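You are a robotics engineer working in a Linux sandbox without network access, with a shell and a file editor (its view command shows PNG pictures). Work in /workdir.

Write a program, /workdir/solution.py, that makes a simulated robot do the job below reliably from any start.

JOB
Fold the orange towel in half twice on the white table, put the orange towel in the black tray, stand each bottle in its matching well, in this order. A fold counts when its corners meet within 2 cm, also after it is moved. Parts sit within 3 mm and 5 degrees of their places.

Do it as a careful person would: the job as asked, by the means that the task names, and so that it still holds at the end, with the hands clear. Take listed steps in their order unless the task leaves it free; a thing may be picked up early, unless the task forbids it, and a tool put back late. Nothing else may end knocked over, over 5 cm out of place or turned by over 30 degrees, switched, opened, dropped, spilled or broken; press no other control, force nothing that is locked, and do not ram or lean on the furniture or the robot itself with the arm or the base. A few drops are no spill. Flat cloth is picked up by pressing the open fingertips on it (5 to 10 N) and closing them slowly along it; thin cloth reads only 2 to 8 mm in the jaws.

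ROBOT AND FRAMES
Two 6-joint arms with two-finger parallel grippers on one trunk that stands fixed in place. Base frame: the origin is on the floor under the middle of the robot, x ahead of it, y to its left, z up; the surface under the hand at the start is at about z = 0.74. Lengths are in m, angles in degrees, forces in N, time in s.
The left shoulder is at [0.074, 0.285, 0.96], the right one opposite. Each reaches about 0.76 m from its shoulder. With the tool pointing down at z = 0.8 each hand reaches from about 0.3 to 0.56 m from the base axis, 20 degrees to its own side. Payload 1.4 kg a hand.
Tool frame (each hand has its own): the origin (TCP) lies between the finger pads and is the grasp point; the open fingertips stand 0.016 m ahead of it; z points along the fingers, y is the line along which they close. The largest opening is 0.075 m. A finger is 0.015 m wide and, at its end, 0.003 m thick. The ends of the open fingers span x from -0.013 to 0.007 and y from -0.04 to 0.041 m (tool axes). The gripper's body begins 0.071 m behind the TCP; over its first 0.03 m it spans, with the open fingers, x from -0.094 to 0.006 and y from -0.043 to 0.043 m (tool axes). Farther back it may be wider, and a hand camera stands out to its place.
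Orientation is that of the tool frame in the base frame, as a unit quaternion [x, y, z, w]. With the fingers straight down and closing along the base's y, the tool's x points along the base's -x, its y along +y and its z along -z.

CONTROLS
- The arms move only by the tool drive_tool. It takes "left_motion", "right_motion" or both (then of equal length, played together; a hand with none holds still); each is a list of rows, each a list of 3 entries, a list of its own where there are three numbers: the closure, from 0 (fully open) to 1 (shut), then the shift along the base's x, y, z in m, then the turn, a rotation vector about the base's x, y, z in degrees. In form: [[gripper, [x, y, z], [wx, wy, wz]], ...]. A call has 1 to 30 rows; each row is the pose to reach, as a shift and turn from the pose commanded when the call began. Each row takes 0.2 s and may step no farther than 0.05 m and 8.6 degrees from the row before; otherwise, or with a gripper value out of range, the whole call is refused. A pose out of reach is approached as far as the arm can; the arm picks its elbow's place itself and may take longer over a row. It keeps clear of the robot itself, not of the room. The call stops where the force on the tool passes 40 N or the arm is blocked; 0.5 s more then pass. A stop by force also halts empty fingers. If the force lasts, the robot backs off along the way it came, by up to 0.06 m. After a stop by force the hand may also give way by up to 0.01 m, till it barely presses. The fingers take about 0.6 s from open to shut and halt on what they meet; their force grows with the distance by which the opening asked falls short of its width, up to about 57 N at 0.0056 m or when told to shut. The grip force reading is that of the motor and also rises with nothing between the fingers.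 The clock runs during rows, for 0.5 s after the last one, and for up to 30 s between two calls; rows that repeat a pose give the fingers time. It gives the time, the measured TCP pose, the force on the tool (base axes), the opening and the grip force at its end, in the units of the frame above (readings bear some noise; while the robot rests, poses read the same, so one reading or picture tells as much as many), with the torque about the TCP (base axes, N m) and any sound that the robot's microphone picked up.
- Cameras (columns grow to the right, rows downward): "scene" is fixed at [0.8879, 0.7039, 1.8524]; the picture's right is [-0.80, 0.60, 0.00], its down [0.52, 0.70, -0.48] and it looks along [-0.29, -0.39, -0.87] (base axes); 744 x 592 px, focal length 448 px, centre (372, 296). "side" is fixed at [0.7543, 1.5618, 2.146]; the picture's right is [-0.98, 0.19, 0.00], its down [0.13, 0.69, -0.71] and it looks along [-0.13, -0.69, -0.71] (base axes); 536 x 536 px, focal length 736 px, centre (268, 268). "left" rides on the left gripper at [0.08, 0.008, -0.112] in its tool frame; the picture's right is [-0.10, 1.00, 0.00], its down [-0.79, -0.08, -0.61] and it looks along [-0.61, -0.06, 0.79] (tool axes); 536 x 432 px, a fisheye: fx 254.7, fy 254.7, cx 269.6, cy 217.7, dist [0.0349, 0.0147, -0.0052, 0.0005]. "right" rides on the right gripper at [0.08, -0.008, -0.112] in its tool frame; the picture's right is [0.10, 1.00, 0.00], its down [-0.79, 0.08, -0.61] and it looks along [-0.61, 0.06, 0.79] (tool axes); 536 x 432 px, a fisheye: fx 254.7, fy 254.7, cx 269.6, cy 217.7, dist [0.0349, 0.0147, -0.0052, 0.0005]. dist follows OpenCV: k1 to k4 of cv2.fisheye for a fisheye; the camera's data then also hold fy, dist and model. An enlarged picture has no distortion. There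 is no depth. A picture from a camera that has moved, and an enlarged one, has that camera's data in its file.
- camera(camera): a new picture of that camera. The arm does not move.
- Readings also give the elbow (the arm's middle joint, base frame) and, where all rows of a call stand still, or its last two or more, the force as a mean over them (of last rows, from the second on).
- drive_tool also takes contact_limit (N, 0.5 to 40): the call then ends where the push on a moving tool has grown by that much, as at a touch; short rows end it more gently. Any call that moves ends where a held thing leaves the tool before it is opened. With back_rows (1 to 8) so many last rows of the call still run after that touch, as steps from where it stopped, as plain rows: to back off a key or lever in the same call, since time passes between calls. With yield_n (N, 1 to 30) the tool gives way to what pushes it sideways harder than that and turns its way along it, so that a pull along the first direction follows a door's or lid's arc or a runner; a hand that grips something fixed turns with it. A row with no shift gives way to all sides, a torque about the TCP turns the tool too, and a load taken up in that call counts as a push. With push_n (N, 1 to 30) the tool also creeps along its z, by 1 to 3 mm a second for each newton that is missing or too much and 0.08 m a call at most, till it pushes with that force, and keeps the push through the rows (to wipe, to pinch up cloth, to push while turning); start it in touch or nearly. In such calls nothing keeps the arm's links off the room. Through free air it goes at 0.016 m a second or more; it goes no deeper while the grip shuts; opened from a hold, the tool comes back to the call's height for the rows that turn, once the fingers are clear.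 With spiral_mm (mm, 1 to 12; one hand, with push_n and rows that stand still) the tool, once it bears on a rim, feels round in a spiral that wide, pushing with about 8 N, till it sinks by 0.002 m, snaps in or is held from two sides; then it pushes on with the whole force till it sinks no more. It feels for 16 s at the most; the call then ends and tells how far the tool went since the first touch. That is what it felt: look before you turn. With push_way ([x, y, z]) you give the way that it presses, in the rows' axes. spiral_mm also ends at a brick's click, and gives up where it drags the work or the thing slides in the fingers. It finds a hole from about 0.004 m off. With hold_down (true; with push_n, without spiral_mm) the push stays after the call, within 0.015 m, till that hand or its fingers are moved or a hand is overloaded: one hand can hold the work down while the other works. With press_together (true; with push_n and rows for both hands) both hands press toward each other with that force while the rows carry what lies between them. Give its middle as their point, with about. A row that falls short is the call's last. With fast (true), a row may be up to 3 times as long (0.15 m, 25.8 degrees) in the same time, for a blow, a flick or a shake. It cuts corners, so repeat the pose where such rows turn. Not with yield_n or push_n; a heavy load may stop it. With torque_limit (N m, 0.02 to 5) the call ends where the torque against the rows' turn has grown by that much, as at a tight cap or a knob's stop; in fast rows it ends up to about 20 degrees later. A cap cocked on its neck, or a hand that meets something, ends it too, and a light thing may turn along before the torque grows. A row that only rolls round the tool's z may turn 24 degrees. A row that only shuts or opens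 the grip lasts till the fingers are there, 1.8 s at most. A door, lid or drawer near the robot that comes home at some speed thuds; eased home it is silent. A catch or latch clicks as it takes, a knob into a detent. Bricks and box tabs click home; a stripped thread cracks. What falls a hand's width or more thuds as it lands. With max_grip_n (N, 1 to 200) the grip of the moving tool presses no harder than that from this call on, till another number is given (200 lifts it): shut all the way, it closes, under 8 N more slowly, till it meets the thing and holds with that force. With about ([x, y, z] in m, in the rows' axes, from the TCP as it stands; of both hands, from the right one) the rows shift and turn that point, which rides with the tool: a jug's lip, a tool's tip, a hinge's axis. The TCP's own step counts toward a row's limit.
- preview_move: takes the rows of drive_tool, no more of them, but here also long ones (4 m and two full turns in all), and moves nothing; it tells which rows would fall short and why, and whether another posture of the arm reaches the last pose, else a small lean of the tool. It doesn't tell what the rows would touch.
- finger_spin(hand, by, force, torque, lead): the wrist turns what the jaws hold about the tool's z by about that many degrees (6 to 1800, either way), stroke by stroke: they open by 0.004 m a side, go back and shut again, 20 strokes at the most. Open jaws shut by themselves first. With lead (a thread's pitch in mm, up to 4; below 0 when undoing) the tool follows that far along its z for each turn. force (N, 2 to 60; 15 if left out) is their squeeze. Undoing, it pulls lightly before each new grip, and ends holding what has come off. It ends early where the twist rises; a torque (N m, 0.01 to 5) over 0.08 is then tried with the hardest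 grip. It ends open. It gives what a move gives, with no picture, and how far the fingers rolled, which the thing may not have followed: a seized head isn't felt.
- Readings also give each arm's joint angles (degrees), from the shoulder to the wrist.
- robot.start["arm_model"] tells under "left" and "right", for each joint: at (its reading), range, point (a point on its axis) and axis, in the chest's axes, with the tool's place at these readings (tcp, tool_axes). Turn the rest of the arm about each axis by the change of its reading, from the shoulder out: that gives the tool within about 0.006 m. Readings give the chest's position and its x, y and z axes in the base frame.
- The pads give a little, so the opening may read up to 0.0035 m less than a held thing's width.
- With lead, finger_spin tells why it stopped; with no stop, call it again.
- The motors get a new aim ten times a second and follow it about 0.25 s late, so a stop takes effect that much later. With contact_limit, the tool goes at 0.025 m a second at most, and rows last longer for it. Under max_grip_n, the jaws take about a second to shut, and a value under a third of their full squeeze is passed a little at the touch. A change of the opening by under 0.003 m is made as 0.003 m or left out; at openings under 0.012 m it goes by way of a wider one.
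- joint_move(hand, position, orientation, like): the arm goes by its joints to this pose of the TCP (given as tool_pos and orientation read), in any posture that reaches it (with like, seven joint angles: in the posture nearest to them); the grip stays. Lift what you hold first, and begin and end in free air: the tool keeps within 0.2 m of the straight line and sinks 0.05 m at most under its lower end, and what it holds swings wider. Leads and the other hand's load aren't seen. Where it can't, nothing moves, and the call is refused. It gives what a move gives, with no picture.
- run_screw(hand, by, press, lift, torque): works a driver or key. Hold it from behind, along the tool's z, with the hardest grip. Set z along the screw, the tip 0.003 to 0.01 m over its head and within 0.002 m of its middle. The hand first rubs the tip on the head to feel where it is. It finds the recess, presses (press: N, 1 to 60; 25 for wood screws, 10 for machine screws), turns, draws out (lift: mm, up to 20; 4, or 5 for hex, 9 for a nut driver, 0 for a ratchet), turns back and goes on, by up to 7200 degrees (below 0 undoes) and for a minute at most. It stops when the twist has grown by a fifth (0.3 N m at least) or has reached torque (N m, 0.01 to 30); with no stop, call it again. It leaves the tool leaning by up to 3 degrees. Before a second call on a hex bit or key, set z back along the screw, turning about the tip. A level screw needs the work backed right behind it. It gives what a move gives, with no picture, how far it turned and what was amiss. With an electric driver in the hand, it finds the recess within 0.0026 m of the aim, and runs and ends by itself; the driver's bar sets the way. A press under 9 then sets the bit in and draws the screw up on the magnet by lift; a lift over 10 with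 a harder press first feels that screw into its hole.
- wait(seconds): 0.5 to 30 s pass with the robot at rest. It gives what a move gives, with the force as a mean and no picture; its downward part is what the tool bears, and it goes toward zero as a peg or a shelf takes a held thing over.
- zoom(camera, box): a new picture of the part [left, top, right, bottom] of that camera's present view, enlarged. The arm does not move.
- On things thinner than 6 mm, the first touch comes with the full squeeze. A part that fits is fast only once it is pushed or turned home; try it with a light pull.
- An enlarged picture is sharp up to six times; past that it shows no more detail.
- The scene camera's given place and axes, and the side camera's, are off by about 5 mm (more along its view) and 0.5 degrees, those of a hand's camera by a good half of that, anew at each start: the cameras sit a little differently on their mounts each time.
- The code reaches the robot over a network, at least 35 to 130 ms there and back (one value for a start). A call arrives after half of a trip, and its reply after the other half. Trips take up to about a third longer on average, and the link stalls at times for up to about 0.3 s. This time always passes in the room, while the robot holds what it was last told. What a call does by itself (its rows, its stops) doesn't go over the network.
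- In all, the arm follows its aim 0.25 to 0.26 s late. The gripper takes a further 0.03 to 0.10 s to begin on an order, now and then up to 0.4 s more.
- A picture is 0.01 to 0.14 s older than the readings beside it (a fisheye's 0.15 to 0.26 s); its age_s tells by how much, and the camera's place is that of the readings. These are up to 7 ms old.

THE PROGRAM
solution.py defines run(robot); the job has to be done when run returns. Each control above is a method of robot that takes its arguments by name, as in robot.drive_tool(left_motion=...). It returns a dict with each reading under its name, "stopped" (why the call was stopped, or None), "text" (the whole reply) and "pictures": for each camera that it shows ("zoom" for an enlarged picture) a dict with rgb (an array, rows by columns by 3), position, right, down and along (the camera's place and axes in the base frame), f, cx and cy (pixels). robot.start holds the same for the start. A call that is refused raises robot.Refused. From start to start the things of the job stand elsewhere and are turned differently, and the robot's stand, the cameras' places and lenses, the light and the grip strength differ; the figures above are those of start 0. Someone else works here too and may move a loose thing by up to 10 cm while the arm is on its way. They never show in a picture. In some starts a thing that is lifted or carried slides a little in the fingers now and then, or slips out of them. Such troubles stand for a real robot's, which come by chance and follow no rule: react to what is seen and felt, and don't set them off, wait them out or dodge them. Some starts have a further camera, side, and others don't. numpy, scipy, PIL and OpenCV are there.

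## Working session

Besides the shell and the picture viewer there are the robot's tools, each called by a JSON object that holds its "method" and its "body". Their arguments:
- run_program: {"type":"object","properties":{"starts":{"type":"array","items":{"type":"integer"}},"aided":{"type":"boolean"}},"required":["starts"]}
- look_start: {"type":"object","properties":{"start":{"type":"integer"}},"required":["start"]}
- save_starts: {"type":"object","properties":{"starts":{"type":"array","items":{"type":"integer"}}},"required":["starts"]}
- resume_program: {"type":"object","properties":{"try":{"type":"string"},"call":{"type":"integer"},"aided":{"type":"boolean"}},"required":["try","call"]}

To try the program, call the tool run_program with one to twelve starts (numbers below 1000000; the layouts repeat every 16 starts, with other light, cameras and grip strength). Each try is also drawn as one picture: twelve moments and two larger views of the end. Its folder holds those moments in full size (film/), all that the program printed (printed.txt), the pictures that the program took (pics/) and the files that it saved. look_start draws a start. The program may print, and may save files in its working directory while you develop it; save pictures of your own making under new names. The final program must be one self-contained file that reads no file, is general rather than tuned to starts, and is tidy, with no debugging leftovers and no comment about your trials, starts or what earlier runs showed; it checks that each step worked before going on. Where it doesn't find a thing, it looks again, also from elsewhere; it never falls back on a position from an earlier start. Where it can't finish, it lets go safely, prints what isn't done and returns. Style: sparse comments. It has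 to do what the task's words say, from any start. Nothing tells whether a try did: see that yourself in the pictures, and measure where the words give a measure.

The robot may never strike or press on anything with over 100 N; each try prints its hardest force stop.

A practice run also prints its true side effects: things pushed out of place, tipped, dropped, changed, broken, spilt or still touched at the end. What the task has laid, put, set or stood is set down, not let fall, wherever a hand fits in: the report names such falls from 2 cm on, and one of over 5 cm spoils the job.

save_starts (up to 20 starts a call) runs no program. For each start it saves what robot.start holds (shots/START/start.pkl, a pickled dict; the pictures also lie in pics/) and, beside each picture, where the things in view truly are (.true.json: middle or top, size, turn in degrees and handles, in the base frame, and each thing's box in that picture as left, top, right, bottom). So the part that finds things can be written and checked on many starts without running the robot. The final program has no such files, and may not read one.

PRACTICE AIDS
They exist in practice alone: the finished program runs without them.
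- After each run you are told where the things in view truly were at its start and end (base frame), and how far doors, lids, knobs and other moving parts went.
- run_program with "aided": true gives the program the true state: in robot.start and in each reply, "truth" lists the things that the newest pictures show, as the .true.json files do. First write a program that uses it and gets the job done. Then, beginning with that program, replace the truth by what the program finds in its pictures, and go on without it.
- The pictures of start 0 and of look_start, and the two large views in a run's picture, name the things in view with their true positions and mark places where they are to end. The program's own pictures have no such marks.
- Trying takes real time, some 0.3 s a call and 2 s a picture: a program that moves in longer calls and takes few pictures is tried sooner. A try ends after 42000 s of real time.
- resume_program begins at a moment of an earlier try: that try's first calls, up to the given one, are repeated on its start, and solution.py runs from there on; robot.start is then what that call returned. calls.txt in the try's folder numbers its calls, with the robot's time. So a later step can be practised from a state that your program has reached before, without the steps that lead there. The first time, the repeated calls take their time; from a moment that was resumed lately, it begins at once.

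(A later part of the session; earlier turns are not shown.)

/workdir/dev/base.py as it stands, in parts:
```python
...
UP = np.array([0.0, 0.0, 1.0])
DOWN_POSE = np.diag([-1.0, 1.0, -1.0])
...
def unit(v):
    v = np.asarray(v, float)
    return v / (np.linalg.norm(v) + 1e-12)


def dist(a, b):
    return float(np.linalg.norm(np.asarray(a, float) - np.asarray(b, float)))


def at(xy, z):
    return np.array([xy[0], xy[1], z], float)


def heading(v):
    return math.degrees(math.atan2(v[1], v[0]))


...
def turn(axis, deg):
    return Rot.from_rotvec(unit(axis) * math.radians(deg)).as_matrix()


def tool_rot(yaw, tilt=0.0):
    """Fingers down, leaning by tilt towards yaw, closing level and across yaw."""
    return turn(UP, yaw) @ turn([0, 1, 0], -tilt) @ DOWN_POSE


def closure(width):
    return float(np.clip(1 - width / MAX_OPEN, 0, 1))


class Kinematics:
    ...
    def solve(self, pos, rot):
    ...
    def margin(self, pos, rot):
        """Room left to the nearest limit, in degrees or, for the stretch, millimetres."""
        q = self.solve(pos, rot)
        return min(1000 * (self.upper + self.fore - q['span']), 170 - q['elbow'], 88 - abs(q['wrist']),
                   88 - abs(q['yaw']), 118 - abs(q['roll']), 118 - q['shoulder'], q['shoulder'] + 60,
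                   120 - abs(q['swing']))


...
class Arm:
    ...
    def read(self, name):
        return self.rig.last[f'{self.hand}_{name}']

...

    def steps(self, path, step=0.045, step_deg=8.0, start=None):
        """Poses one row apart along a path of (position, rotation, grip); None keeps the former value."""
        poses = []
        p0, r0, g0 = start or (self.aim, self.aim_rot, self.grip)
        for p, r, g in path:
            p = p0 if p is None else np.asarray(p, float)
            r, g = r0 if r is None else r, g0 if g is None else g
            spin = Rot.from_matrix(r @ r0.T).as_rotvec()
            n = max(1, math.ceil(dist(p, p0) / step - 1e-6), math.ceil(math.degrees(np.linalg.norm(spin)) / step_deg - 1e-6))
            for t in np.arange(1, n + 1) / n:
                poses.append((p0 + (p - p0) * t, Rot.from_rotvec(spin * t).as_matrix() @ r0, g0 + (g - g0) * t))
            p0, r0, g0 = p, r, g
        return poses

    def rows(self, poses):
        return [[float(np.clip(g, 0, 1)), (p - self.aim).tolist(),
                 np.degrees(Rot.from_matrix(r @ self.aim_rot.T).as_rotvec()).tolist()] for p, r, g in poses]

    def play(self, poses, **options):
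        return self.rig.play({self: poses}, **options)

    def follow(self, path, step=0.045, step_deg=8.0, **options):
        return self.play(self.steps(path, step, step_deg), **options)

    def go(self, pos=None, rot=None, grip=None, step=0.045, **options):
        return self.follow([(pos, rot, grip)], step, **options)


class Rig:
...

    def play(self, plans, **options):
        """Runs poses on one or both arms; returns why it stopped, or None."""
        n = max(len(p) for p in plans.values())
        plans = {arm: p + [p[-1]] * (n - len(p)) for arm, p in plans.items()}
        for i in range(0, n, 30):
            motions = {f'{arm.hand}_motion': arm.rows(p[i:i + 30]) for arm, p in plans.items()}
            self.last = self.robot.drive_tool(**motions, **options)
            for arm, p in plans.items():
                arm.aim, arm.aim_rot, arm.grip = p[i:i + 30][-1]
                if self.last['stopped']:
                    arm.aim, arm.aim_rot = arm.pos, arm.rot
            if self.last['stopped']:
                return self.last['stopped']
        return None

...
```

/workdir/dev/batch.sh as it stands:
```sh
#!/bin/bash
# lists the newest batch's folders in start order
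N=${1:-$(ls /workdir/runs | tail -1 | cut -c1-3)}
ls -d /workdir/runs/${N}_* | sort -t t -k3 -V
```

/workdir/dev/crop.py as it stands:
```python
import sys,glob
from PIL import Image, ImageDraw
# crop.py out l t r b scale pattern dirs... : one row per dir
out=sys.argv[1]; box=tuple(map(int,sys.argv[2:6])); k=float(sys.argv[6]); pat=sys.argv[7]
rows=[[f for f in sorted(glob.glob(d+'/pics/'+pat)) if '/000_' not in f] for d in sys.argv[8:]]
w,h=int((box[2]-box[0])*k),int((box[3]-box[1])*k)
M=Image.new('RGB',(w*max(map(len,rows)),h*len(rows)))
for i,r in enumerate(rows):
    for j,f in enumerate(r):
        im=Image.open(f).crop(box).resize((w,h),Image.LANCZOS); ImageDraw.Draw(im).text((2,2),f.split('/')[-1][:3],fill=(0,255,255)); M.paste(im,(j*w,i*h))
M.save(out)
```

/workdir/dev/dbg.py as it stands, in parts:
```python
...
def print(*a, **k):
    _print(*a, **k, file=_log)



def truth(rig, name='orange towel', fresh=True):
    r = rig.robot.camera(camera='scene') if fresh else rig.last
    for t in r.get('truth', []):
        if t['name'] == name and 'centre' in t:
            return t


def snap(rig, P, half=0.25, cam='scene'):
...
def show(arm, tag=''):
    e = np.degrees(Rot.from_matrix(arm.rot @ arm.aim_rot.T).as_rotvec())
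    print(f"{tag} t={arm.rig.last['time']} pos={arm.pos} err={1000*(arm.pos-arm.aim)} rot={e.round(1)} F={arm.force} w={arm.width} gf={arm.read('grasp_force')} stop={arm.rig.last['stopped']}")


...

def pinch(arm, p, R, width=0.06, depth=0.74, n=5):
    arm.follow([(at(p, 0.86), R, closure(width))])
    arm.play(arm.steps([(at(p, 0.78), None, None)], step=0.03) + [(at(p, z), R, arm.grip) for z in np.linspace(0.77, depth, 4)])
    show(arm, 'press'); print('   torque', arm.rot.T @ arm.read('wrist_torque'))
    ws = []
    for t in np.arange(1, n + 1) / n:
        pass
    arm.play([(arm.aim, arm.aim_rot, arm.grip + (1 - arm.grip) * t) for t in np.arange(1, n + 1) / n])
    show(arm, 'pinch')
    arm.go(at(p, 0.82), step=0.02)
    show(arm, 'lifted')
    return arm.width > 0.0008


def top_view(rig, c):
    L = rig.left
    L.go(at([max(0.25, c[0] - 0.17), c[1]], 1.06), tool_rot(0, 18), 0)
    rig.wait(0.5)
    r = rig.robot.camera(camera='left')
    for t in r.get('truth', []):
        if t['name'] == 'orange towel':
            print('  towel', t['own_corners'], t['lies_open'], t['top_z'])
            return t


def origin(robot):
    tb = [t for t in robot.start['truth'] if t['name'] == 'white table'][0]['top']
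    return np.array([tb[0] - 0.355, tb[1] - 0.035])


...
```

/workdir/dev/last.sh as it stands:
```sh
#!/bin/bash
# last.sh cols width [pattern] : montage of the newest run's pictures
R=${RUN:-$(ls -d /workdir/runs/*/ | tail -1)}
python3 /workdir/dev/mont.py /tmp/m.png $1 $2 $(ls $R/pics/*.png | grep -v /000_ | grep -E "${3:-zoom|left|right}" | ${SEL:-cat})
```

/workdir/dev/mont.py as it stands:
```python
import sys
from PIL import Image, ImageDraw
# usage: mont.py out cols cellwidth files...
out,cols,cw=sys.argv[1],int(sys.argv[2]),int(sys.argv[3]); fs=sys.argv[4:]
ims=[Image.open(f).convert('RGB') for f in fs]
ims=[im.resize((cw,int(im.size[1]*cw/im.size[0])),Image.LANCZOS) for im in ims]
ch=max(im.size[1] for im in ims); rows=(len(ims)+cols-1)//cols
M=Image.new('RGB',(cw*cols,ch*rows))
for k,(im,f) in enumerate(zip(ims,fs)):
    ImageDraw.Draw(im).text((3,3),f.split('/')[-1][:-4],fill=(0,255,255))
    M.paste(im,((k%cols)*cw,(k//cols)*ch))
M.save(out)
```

View /tmp/m.png

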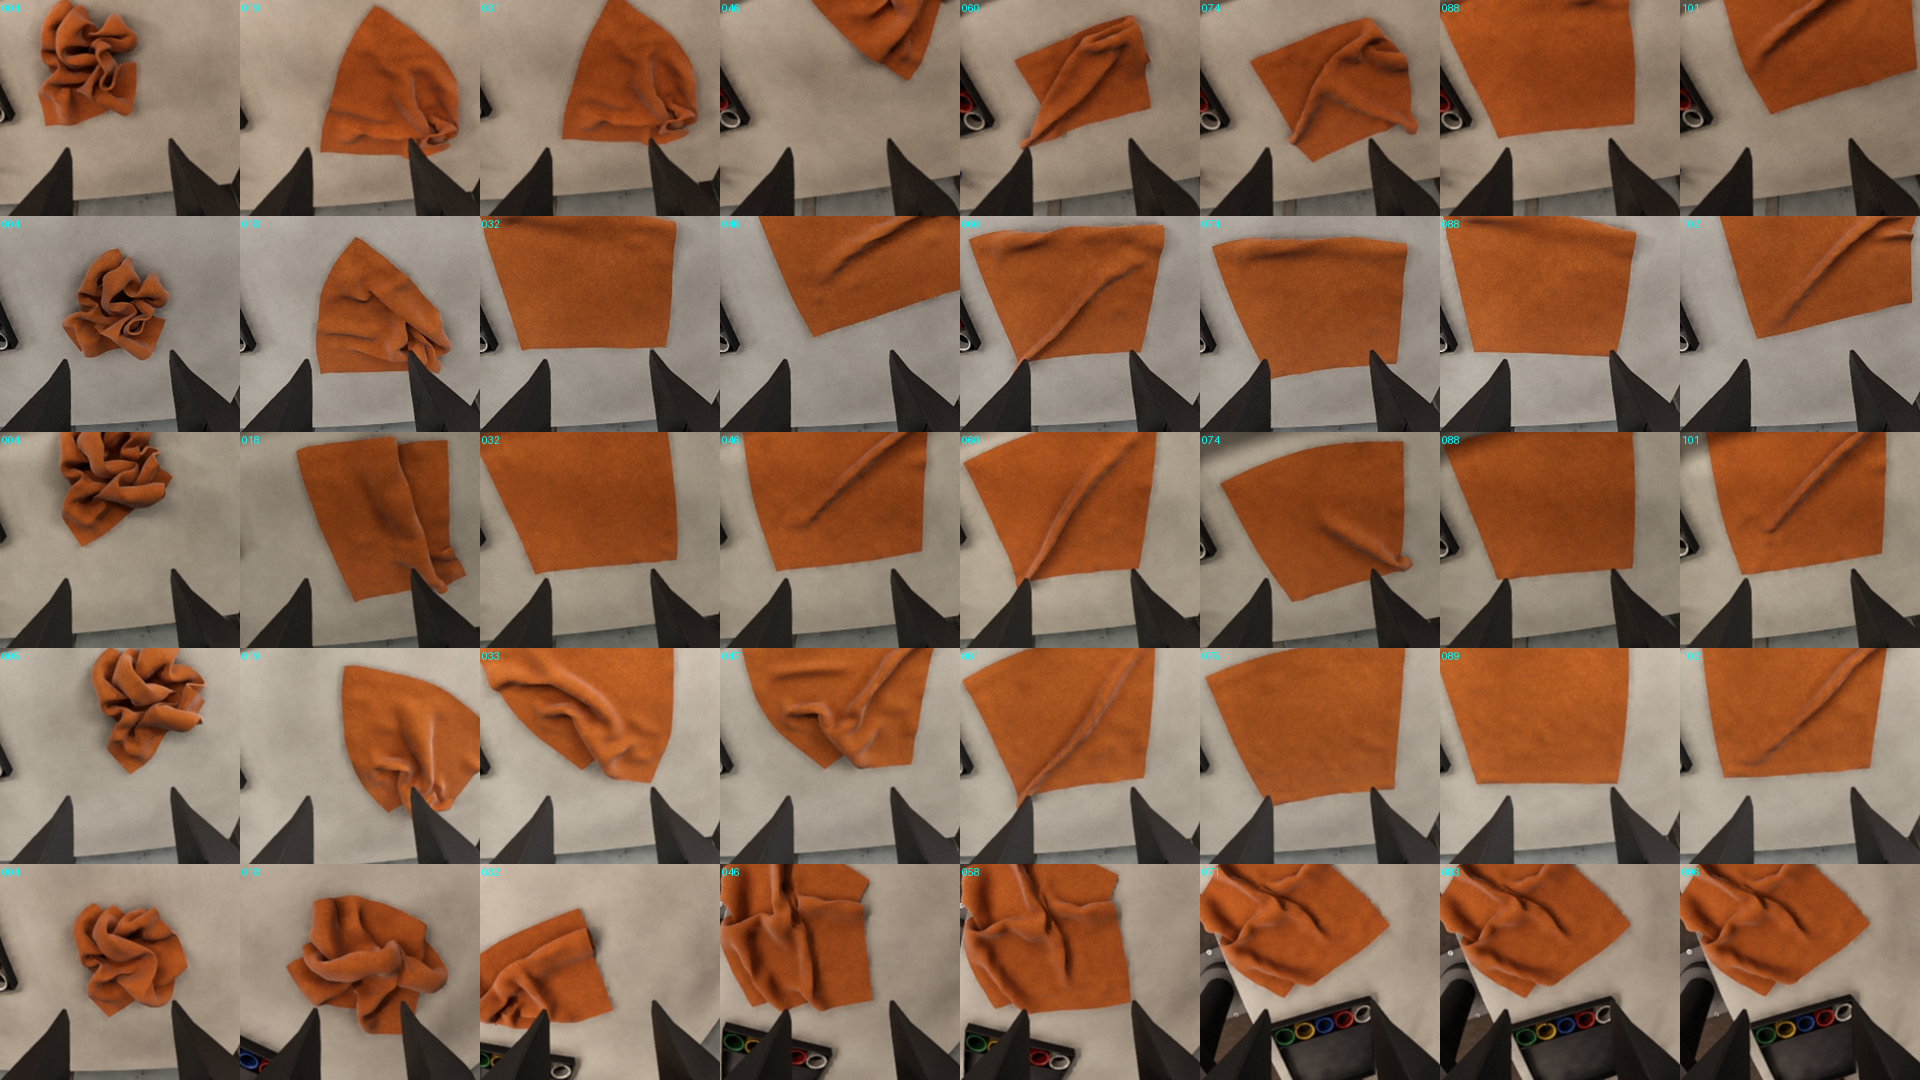

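```bash
cd /workdir
grep -v "torque" runs/008_start12/log.txt | cut -c1-150 | head -18; grep -h "stop=s" runs/008_*/log.txt | cut -c1-330; grep -c . runs/008_start5/calls.txt; sed -n '66,81p' runs/008_start5/calls.txt | tr '\n' '|'; echo; grep towel runs/008_start5/log.txt | tail -2;  grep towel runs/008_start7/log.txt | tail -3; sed -n '55,62p' runs/008_start7/calls.txt | tr '\n' '|'; grep -i stop runs/008_start[57]/calls.txt
```

```text
  towel [[0.517, 0.393, 0.743], [0.452, 0.284, 0.743], [0.734, 0.286, 0.746], [0.581, 0.444, 0.743]] 0.36 0.804
UNREACHABLE [0.6779 0.5129 0.77  ] -134.99999999999994
press t=10.0 pos=[0.5374 0.3832 0.7771] err=[-39.879  -31.0317  37.1   ] rot=[-2.6 -2.8 25.9] F=[-4.6 -1.   3.5] w=0.0701 gf=0.0 stop=None
pinch t=22.5 pos=[0.5389 0.3855 0.7744] err=[-38.379  -28.7317  34.4   ] rot=[-2.2 -3.1 25.9] F=[-2.4 -0.4  0. ] w=0.004 gf=5.8 stop=None
lifted t=23.9 pos=[0.5359 0.3852 0.8459] err=[-41.379  -29.0317  25.9   ] rot=[-2.3 -2.2 25.9] F=[-0.1 -1.7 -0.6] w=0.004 gf=6.2 stop=None
  towel [[0.483, 0.396, 0.743], [0.453, 0.272, 0.743], [0.733, 0.286, 0.747], [0.583, 0.446, 0.743]] 0.38 0.816
press t=35.9 pos=[0.5133 0.3367 0.7636] err=[35.5725 47.7133 23.6   ] rot=[  2.6   3.1 -65.3] F=[ 1.4 -0.8  7.9] w=0.0694 gf=0.0 stop=None
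pinch t=38.7 pos=[0.5177 0.3447 0.7639] err=[39.9725 55.7133 23.9   ] rot=[  4.8   3.4 -65.3] F=[ 8.  -0.3  7.8] w=0.0135 gf=59.5 stop=None
lifted t=40.1 pos=[0.5094 0.3404 0.8142] err=[31.6725 51.4133 -5.8   ] rot=[  2.5   4.3 -65.4] F=[ 5.6  0.5 -2.2] w=0.0133 gf=59.1 stop=None
  towel [[0.31, 0.275, 0.743], [0.393, 0.143, 0.743], [0.651, 0.25, 0.747], [0.502, 0.437, 0.744]] 0.49 0.798
press t=52.8 pos=[0.3749 0.3202 0.7586] err=[35.0466 48.1625 18.6   ] rot=[  4.9   1.7 -65. ] F=[-3.6 -1.3 15.4] w=0.0698 gf=0.2 stop=None
pinch t=55.0 pos=[0.3824 0.324  0.7584] err=[42.5466 51.9625 18.4   ] rot=[  6.9   1.5 -65.3] F=[-1.1 -1.5 12.3] w=0.0036 gf=58.7 stop=None
lifted t=56.4 pos=[0.3736 0.3223 0.8164] err=[33.7466 50.2625 -3.6   ] rot=[  5.1   2.1 -65.3] F=[ 0.7 -0.4 -1.9] w=0.0036 gf=59.1 stop=None
  towel [[0.311, 0.394, 0.743], [0.39, 0.144, 0.743], [0.639, 0.25, 0.748], [0.516, 0.472, 0.744]] 0.65 0.775
press t=68.0 pos=[0.6168 0.2664 0.7763] err=[ 6.1795  6.6737 36.3   ] rot=[ 24.6  -4.6 -57.7] F=[-4.5  0.  14.1] w=0.0698 gf=0.0 stop=None
pinch t=69.8 pos=[0.6233 0.2668 0.7705] err=[12.6795  7.0737 30.5   ] rot=[ 26.2  -5.9 -57.2] F=[-3.3 -0.4  9.7] w=0.0 gf=45.5 stop=None
lifted t=71.2 pos=[0.6116 0.2669 0.8096] err=[  0.9795   7.1737 -10.4   ] rot=[ 24.7  -3.3 -58.2] F=[-5.8  0.8 -0.6] w=0.0 gf=44.7 stop=None
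  towel [[0.308, 0.395, 0.743], [0.391, 0.141, 0.743], [0.676, 0.259, 0.747], [0.524, 0.485, 0.744]] 0.73 0.773
pinch t=31.1 pos=[0.345  0.3353 0.7591] err=[0. 0. 0.] rot=[0. 0. 0.] F=[-1.9  0.9  6.4] w=0.0532 gf=0.1 stop=stopped in row 1 (left hand): the held thing left the tool; the commanded pose is now the measured one
press t=32.2 pos=[0.3333 0.1851 0.7608] err=[0. 0. 0.] rot=[0. 0. 0.] F=[ 1.2 -0.5  1.2] w=0.0699 gf=0.2 stop=stopped in row 4 (left hand): the force on the tool passed its limit at 45 N (the readings are from after the stop); the commanded pose is now the measured one
press t=30.1 pos=[0.3404 0.3481 0.7599] err=[0. 0. 0.] rot=[0. 0. 0.] F=[1.2 0.9 1.6] w=0.07 gf=0.0 stop=stopped in row 7 (left hand): the force on the tool passed its limit at 48 N (the readings are from after the stop); the commanded pose is now the measured one
81
66 129.1 s drive_tool|67 130.3 s drive_tool|68 132.3 s drive_tool|69 133.4 s wait|70 133.5 s camera|71 135.5 s drive_tool|72 136.3 s drive_tool|73 138.4 s drive_tool|74 145.8 s drive_tool|75 147.2 s drive_tool|76 148.6 s drive_tool|77 149.6 s drive_tool|78 150.8 s drive_tool|79 152.8 s drive_tool|80 153.9 s wait|81 153.9 s camera|
  towel [[0.26, 0.395, 0.745], [0.231, 0.051, 0.744], [0.577, 0.035, 0.743], [0.615, 0.391, 0.743]] 0.97 0.749
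  towel [[0.22, 0.406, 0.75], [0.21, 0.102, 0.744], [0.564, 0.053, 0.743], [0.569, 0.409, 0.743]] 0.92 0.774
  towel [[0.301, 0.511, 0.743], [0.313, 0.152, 0.743], [0.669, 0.19, 0.746], [0.645, 0.529, 0.743]] 0.97 0.748
  towel [[0.271, 0.48, 0.743], [0.239, 0.145, 0.752], [0.576, 0.123, 0.746], [0.627, 0.478, 0.743]] 0.94 0.753
  towel [[0.252, 0.542, 0.763], [0.209, 0.207, 0.744], [0.559, 0.147, 0.745], [0.575, 0.502, 0.743]] 0.89 0.773
55 109.3 s drive_tool|56 110.5 s drive_tool|57 112.8 s drive_tool|58 113.9 s wait|59 114.0 s camera|60 116.1 s drive_tool|61 116.9 s drive_tool|62 118.9 s drive_tool|
```

```bash
cd /workdir; python3 - <<'EOF'
s=open('dev/base.py').read()
a=s.index('    def steps(self'); b=s.index('    def rows(self')
s=s[:a]+'''    def blend(self, p0, r0, p1, r1, t):
        """A pose between two; wide turns follow the wrist's joints so that they keep within its range."""
        p = p0 + (p1 - p0) * t
        spin = Rot.from_matrix(r1 @ r0.T).as_rotvec()
        if np.linalg.norm(spin) < 1.0:
            return p, Rot.from_rotvec(spin * t).as_matrix() @ r0
        frame = lambda q: turn(UP, heading(q[:2] - self.kin.base))
        a, b = (Rot.from_matrix(frame(q).T @ r @ DOWN_POSE).as_euler('YXZ') for q, r in ((p0, r0), (p1, r1)))
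        return p, frame(p) @ Rot.from_euler('YXZ', a + (b - a) * t).as_matrix() @ DOWN_POSE

    def steps(self, path, step=0.045, step_deg=8.0, count=None):
        """Poses one row apart along a path of (position, rotation, grip); None keeps the former value."""
        poses = []
        p0, r0, g0 = self.aim, self.aim_rot, self.grip
        for p, r, g in path:
            p = p0 if p is None else np.asarray(p, float)
            r, g = r0 if r is None else r, g0 if g is None else g
            n = count or max(1, math.ceil(dist(p, p0) / step - 1e-6))
            while True:
                leg = [self.blend(p0, r0, p, r, i / n) for i in range(n + 1)]
                if max(angle(u[1], v[1]) for u, v in zip(leg, leg[1:])) <= step_deg:
                    break
                n += 1
            poses += [(*leg[i], g0 + (g - g0) * i / n) for i in range(1, n + 1)]
            p0, r0, g0 = p, r, g
        return poses

'''+s[b:]
s=s.replace('''def tool_rot(''','''def angle(r0, r1):
    return math.degrees(math.acos(np.clip((np.trace(r0.T @ r1) - 1) / 2, -1, 1)))


def tool_rot(''')
a=s.index('    def play(self, plans')
s=s[:a]+'''    def play(self, plans, pressing=False, **options):
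        """Runs poses on one or both arms; returns why it stopped, or None."""
        n = max(len(p) for p in plans.values())
        plans = {arm: p + [p[-1]] * (n - len(p)) for arm, p in plans.items()}
        for i in range(0, n, 30):
            motions = {f'{arm.hand}_motion': arm.rows(p[i:i + 30]) for arm, p in plans.items()}
            self.last = self.robot.drive_tool(**motions, **options)
            stopped = self.last['stopped']
            for arm, p in plans.items():
                arm.aim, arm.aim_rot, arm.grip = p[i:i + 30][-1]
                astray = dist(arm.pos, arm.aim) > 0.014 or angle(arm.rot, arm.aim_rot) > 5
                self.note(arm, astray and not pressing)
                if stopped or (astray and not pressing):
                    arm.aim, arm.aim_rot = arm.pos, arm.rot
                    stopped = stopped or 'fell short'
            if stopped:
                return stopped
        return None

    def note(self, arm, astray):
        pass

    def together(self, paths, step=0.04, **options):
        """Moves both arms through paths of equally many legs, leg by leg in step."""
        plans = {arm: [] for arm in paths}
        start = {arm: (arm.aim, arm.aim_rot, arm.grip) for arm in paths}
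        for legs in zip(*paths.values()):
            n = max(len(arm.steps([leg], step)) for arm, leg in zip(paths, legs))
            for arm, leg in zip(paths, legs):
                plans[arm] += arm.steps([leg], count=n)
                arm.aim, arm.aim_rot, arm.grip = plans[arm][-1]
        for arm in paths:
            arm.aim, arm.aim_rot, arm.grip = start[arm]
        return self.play(plans, **options)

    def wait(self, seconds):
        self.last = self.robot.wait(seconds=seconds)
'''
open('dev/base.py','w').write(s)

s=open('dev/dbg.py').read()
a=s.index('def pinch('); b=s.index('def top_view')
s=s[:a]+'''def pinch(arm, p, R, width=0.07, depth=0.74, n=4):
    arm.follow([(at(p, 0.84), R, closure(width))])
    arm.play(arm.steps([(at(p, 0.785), None, None)], step=0.02) + [(at(p, z), R, arm.grip) for z in np.linspace(0.775, depth, 5)], pressing=True)
    show(arm, 'press')
    arm.play([(arm.aim, arm.aim_rot, arm.grip + (1 - arm.grip) * t) for t in np.arange(1, n + 1) / n], pressing=True)
    show(arm, 'pinch')
    arm.go(at(p, 0.785), step=0.02)
    show(arm, 'lifted')
    return arm.width > 0.0008


def _note(self, arm, astray):
    known = ('time', 'left_', 'right_', 'chest', 'left joints', 'right joints')
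    ex = ' | '.join(l for l in self.last['text'].split('\\n') if not l.startswith(known))
    if ex or astray:
        print('   !', arm.hand, self.last['time'], 'astray' if astray else '', 1000 * (arm.pos - arm.aim), round(angle(arm.rot, arm.aim_rot), 1), ex)


Rig.note = _note


def dev_rig(robot):
    import pickle
    if 'arm_model' not in robot.start:
        robot.start.update(robot.wait(seconds=0.5))
        robot.start['arm_model'] = pickle.load(open('/workdir/shots/0/start.pkl', 'rb'))['arm_model']
    return Rig(robot)


'''+s[s.index('def origin'):]
open('dev/dbg.py','w').write(s)
EOF
cat > dev/e4.py <<'EOF'

def run(robot):
    rig = dev_rig(robot); L, R = rig.left, rig.right
    T = truth(rig); C = np.array(T['own_corners'])[:, :2]; c = np.array(T['centre'])[:2]
    P = {}
    for arm, i in ((R, 1), (L, 0)):
        d = unit(c - C[i]); p = C[i] + d * 0.035
        yaw, tilt = heading(d), (25 if arm is R else 0)
        arm.go(at(p, 0.95), tool_rot(yaw, tilt))
        pinch(arm, p, tool_rot(yaw, tilt))
        P[arm] = (p, yaw)
    snap(rig, at(c, 0.8), 0.3)
    half = dist(P[L][0], P[R][0]) / 2 - 0.01
    ym, xe = 0.33, 0.25
    def pose(arm, x, z, tilt, dy=0):
        y = ym + (half + dy) * (1 if arm is L else -1)
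        pos = np.array([x, y, z])
        rot = turn(np.cross(UP, at(pos[:2] - arm.kin.base, 0)), -tilt) @ tool_rot(P[arm][1], 0)
        m = arm.kin.margin(pos, rot)
        if m < 5: print('margin', arm.hand, pos, m, arm.kin.solve(pos, rot))
        return pos, rot, None
    def both(*legs, step=0.03):
        rig.together({arm: [pose(arm, *l) for l in legs] for arm in (L, R)}, step)
        show(L); show(R)
    both((0.34, 0.9, 25), (0.33, 1.05, 35), (0.30, 1.14, 45))
    snap(rig, [0.35, ym, 0.93], 0.3)
    both((xe, 1.14, 45))
    rig.wait(1)
    both((xe + 0.04, 1.09, 45), (xe + 0.21, 0.94, 35))
    snap(rig, [0.35, ym, 0.85], 0.3)
    robot.camera(camera='left'); robot.camera(camera='right')
    both((xe + 0.17, 0.90, 30), (xe + 0.09, 0.82, 20), (xe + 0.04, 0.79, 15))
    snap(rig, [0.35, ym, 0.8], 0.3)
    robot.camera(camera='left'); robot.camera(camera='right')
EOF
cat dev/base.py dev/dbg.py dev/e4.py > solution.py
```

```text
(no output)
```

{"method": "resume_program", "body": {"try": "008_start7", "call": 58, "aided": true}}

```text
start 7: the program ran to its end; ended at 154 s after 25 calls; force stops 1, the hardest at 48 N; side effects: pk towel is still touched; picture: runs/009_start7/film.png
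truly, at the start (base frame, m): orange towel middle [0.398, 0.407, 0.759], its own corners [[0.324, 0.462, 0.743], [0.294, 0.348, 0.743], [0.573, 0.357, 0.745], [0.408, 0.523, 0.743]], 31% lying open; white table top [0.55, 0.115, 0.74], turned -90.0 degrees; black tray top [0.37, -0.108, 0.744], turned -90.0 degrees; glaze bottle middle [0.327, -0.305, 0.795], turned 20.0 degrees; polish bottle middle [0.395, -0.37, 0.795], turned 10.0 degrees; sealant bottle middle [0.257, -0.414, 0.79], turned 83.0 degrees; compound bottle middle [0.481, -0.403, 0.79], turned 16.0 degrees; wax bottle middle [0.638, -0.307, 0.785], turned 86.0 degrees; black tray middle [0.37, -0.075, 0.755], turned -90.0 degrees
truly, at the end (base frame, m): orange towel middle [0.425, 0.344, 0.813], its own corners [[0.402, 0.496, 0.916], [0.39, 0.166, 0.934], [0.298, 0.206, 0.743], [0.441, 0.515, 0.743]], 36% lying open; white table top [0.55, 0.115, 0.74], turned -90.0 degrees; black tray top [0.37, -0.108, 0.744], turned -90.0 degrees; glaze bottle middle [0.327, -0.305, 0.795], turned 20.0 degrees; polish bottle middle [0.395, -0.37, 0.795], turned 10.0 degrees; sealant bottle middle [0.257, -0.414, 0.79], turned 83.0 degrees; compound bottle middle [0.481, -0.403, 0.79], turned 16.0 degrees; wax bottle middle [0.638, -0.307, 0.785], turned 86.0 degrees; black tray middle [0.37, -0.075, 0.755], turned -90.0 degrees
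```

```bash
cd /workdir; R=$(dev/batch.sh); echo $R; cut -c1-200 $R/log.txt; ls $R/pics | grep png | tail -14 | tr '\n' ' '; SEL="tail -8" dev/last.sh 4 450
```

```text
/workdir/runs/009_start7
   ! right 119.5  [-2.249  -9.8262 -0.1   ] 0.3 right hand out of reach, approached as far as the arm can: row 24 (row 24: the arm can't take that pose from this posture; short by 0.01 m and 0.0 degre
   ! right 121.3  [-3.449  -8.9262  3.7   ] 0.2 stops so far: 1, the hardest at 48 N
   ! right 123.6  [ 2.751   2.3738 26.7   ] 2.9 stops so far: 1, the hardest at 48 N
press t=123.6 pos=[0.3387 0.1808 0.7667] err=[ 2.751   2.3738 26.7   ] rot=[ 2.6 -1.3  0.1] F=[-1.5 -1.8  6.1] w=0.069 gf=0.1 stop=None
   ! right 126.6  [ 2.951   9.5738 27.    ] 4.5 stops so far: 1, the hardest at 48 N
pinch t=126.6 pos=[0.3389 0.188  0.767 ] err=[ 2.951   9.5738 27.    ] rot=[ 4.2 -1.5  0.3] F=[0.5 0.1 5.9] w=0.0027 gf=49.7 stop=None
   ! right 127.8  [-7.149  -7.1262 -6.1   ] 1.0 stops so far: 1, the hardest at 48 N
lifted t=127.8 pos=[0.3288 0.1713 0.7789] err=[-7.149  -7.1262 -6.1   ] rot=[0.1 0.9 0.4] F=[-1.2 -3.2 -2.8] w=0.0027 gf=48.8 stop=None
   ! left 129.7  [-1.7142 -3.1299  3.8   ] 0.3 stops so far: 1, the hardest at 48 N
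   ! left 131.7  [-2.4142 -1.6299  3.2   ] 0.3 stops so far: 1, the hardest at 48 N
   ! left 133.9  [-1.2142 -1.0299 16.7   ] 0.3 stops so far: 1, the hardest at 48 N
press t=133.9 pos=[0.3251 0.4858 0.7567] err=[-1.2142 -1.0299 16.7   ] rot=[-0.1  0.  -0.2] F=[-1.4 -1.2 11.2] w=0.069 gf=0.1 stop=None
   ! left 141.5  [-8.4142 -5.9299 17.    ] 2.2 stops so far: 1, the hardest at 48 N
pinch t=141.5 pos=[0.3179 0.4809 0.757 ] err=[-8.4142 -5.9299 17.    ] rot=[-0.6  2.1  0.2] F=[-1.7 -0.3 10.4] w=0.0063 gf=15.4 stop=None
   ! left 143.3  [-7.3142 -6.5299 -1.6   ] 1.5 stops so far: 1, the hardest at 48 N
lifted t=143.3 pos=[0.319  0.4803 0.7834] err=[-7.3142 -6.5299 -1.6   ] rot=[-0.7  1.4 -0. ] F=[ 0.3 -1.7 -1. ] w=0.0045 gf=50.6 stop=None
  towel [[0.3, 0.494, 0.776], [0.324, 0.152, 0.766], [0.657, 0.178, 0.745], [0.61, 0.534, 0.743]] 0.88 0.792
margin right [0.33   0.1857 1.05  ] -17.512903529202983 {'span': 0.5337443921397516, 'swing': 59.87979088689452, 'shoulder': 54.280610277176265, 'elbow': 13.764500668280817, 'wrist': 76.9594245308516,
margin right [0.3    0.1857 1.14  ] -22.800971687744088 {'span': 0.5390324602982927, 'swing': 62.29673156309972, 'shoulder': 45.157822822751704, 'elbow': 13.764500668280817, 'wrist': 76.08633833757945
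   ! left 146.2 astray [  27.2      -6.1771 -120.3   ] 14.0 right hand out of reach, approached as far as the arm can: row 9 (row 9: the arm can't take that pose from this posture; short by 0.009 m an
   ! right 146.2 astray [  30.2     -11.5229 -125.1   ] 12.5 right hand out of reach, approached as far as the arm can: row 9 (row 9: the arm can't take that pose from this posture; short by 0.009 m a
 t=146.2 pos=[0.3272 0.4681 1.0197] err=[0. 0. 0.] rot=[0. 0. 0.] F=[-0.7  0.3 -1.7] w=0.0043 gf=51.1 stop=None
 t=146.2 pos=[0.3302 0.1742 1.0149] err=[0. 0. 0.] rot=[0. 0. 0.] F=[1.8 4.5 1.4] w=0.0027 gf=48.8 stop=None
  towel [[0.31, 0.489, 1.006], [0.322, 0.154, 0.994], [0.493, 0.202, 0.746], [0.366, 0.533, 0.749]] 0.35 1.026
margin right [0.25   0.1857 1.14  ] -7.6302276685473736 {'span': 0.523861716279096, 'swing': 66.68070772945595, 'shoulder': 43.60744601697954, 'elbow': 13.764500668280817, 'wrist': 77.64473956037624, 
   ! left 147.8 astray [ 17.4     -0.5771 -24.9   ] 2.8 right hand out of reach, approached as far as the arm can: row 4 (row 4: the arm can't take that pose from this posture; short by 0.021 m and 2.
   ! right 147.8 astray [ 27.4     -4.9229 -46.9   ] 5.0 right hand out of reach, approached as far as the arm can: row 4 (row 4: the arm can't take that pose from this posture; short by 0.021 m and 2
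 t=147.8 pos=[0.2674 0.4737 1.1151] err=[0. 0. 0.] rot=[0. 0. 0.] F=[1.3 0.6 0.3] w=0.0043 gf=50.5 stop=None
 t=147.8 pos=[0.2774 0.1808 1.0931] err=[0. 0. 0.] rot=[0. 0. 0.] F=[-0.1  0.4 -0.8] w=0.0027 gf=48.3 stop=None
margin right [0.46   0.1857 0.94  ] -30.066282226372977 {'span': 0.5462977708369215, 'swing': 50.41055342822362, 'shoulder': 68.28312158435195, 'elbow': 13.764500668280817, 'wrist': 62.95243434007162,
   ! left 151.4 astray [-66.       3.2229  61.5   ] 6.6 right hand out of reach, approached as far as the arm can: row 7 (row 7: the arm can't take that pose from this posture; short by 0.01 m and 1.0
   ! right 151.4 astray [-74.3      1.0771  63.8   ] 6.4 right hand out of reach, approached as far as the arm can: row 7 (row 7: the arm can't take that pose from this posture; short by 0.01 m and 1.
 t=151.4 pos=[0.394  0.4775 1.0015] err=[0. 0. 0.] rot=[0. 0. 0.] F=[-1.7  0.3  1.1] w=0.0043 gf=51.1 stop=None
 t=151.4 pos=[0.3857 0.1868 1.0038] err=[0. 0. 0.] rot=[0. 0. 0.] F=[ 1.   1.9 -1. ] w=0.0027 gf=48.1 stop=None
  towel [[0.378, 0.5, 0.988], [0.375, 0.168, 0.979], [0.302, 0.205, 0.743], [0.441, 0.515, 0.743]] 0.27 1.008
margin right [0.42   0.1857 0.9   ] -14.309799386381105 {'span': 0.5305412879969297, 'swing': 53.10574025135277, 'shoulder': 71.29928730091697, 'elbow': 13.764500668280817, 'wrist': 64.9366743255606, 
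   ! left 153.2 astray [127.8      1.1229 139.8   ] 18.9 right hand out of reach, approached as far as the arm can: row 3 (row 3: the arm can't take that pose from this posture; short by 0.026 m and 3
   ! right 153.2 astray [110.5     -0.4229 164.2   ] 20.8 right hand out of reach, approached as far as the arm can: row 3 (row 3: the arm can't take that pose from this posture; short by 0.026 m and 
 t=153.2 pos=[0.4178 0.4754 0.9298] err=[0. 0. 0.] rot=[0. 0. 0.] F=[-5.  -1.6 -1.1] w=0.0043 gf=51.5 stop=None
 t=153.2 pos=[0.4005 0.1853 0.9542] err=[0. 0. 0.] rot=[0. 0. 0.] F=[-3.  -3.2 -0.5] w=0.0027 gf=47.9 stop=None
  towel [[0.402, 0.496, 0.916], [0.39, 0.166, 0.935], [0.298, 0.206, 0.743], [0.441, 0.515, 0.743]] 0.36 0.939
076_scene.png 090_scene.png 091_zoom.png 093_zoom.png 098_zoom.png 099_left.png 100_right.png 102_zoom.png 103_left.png 104_right.png 
```

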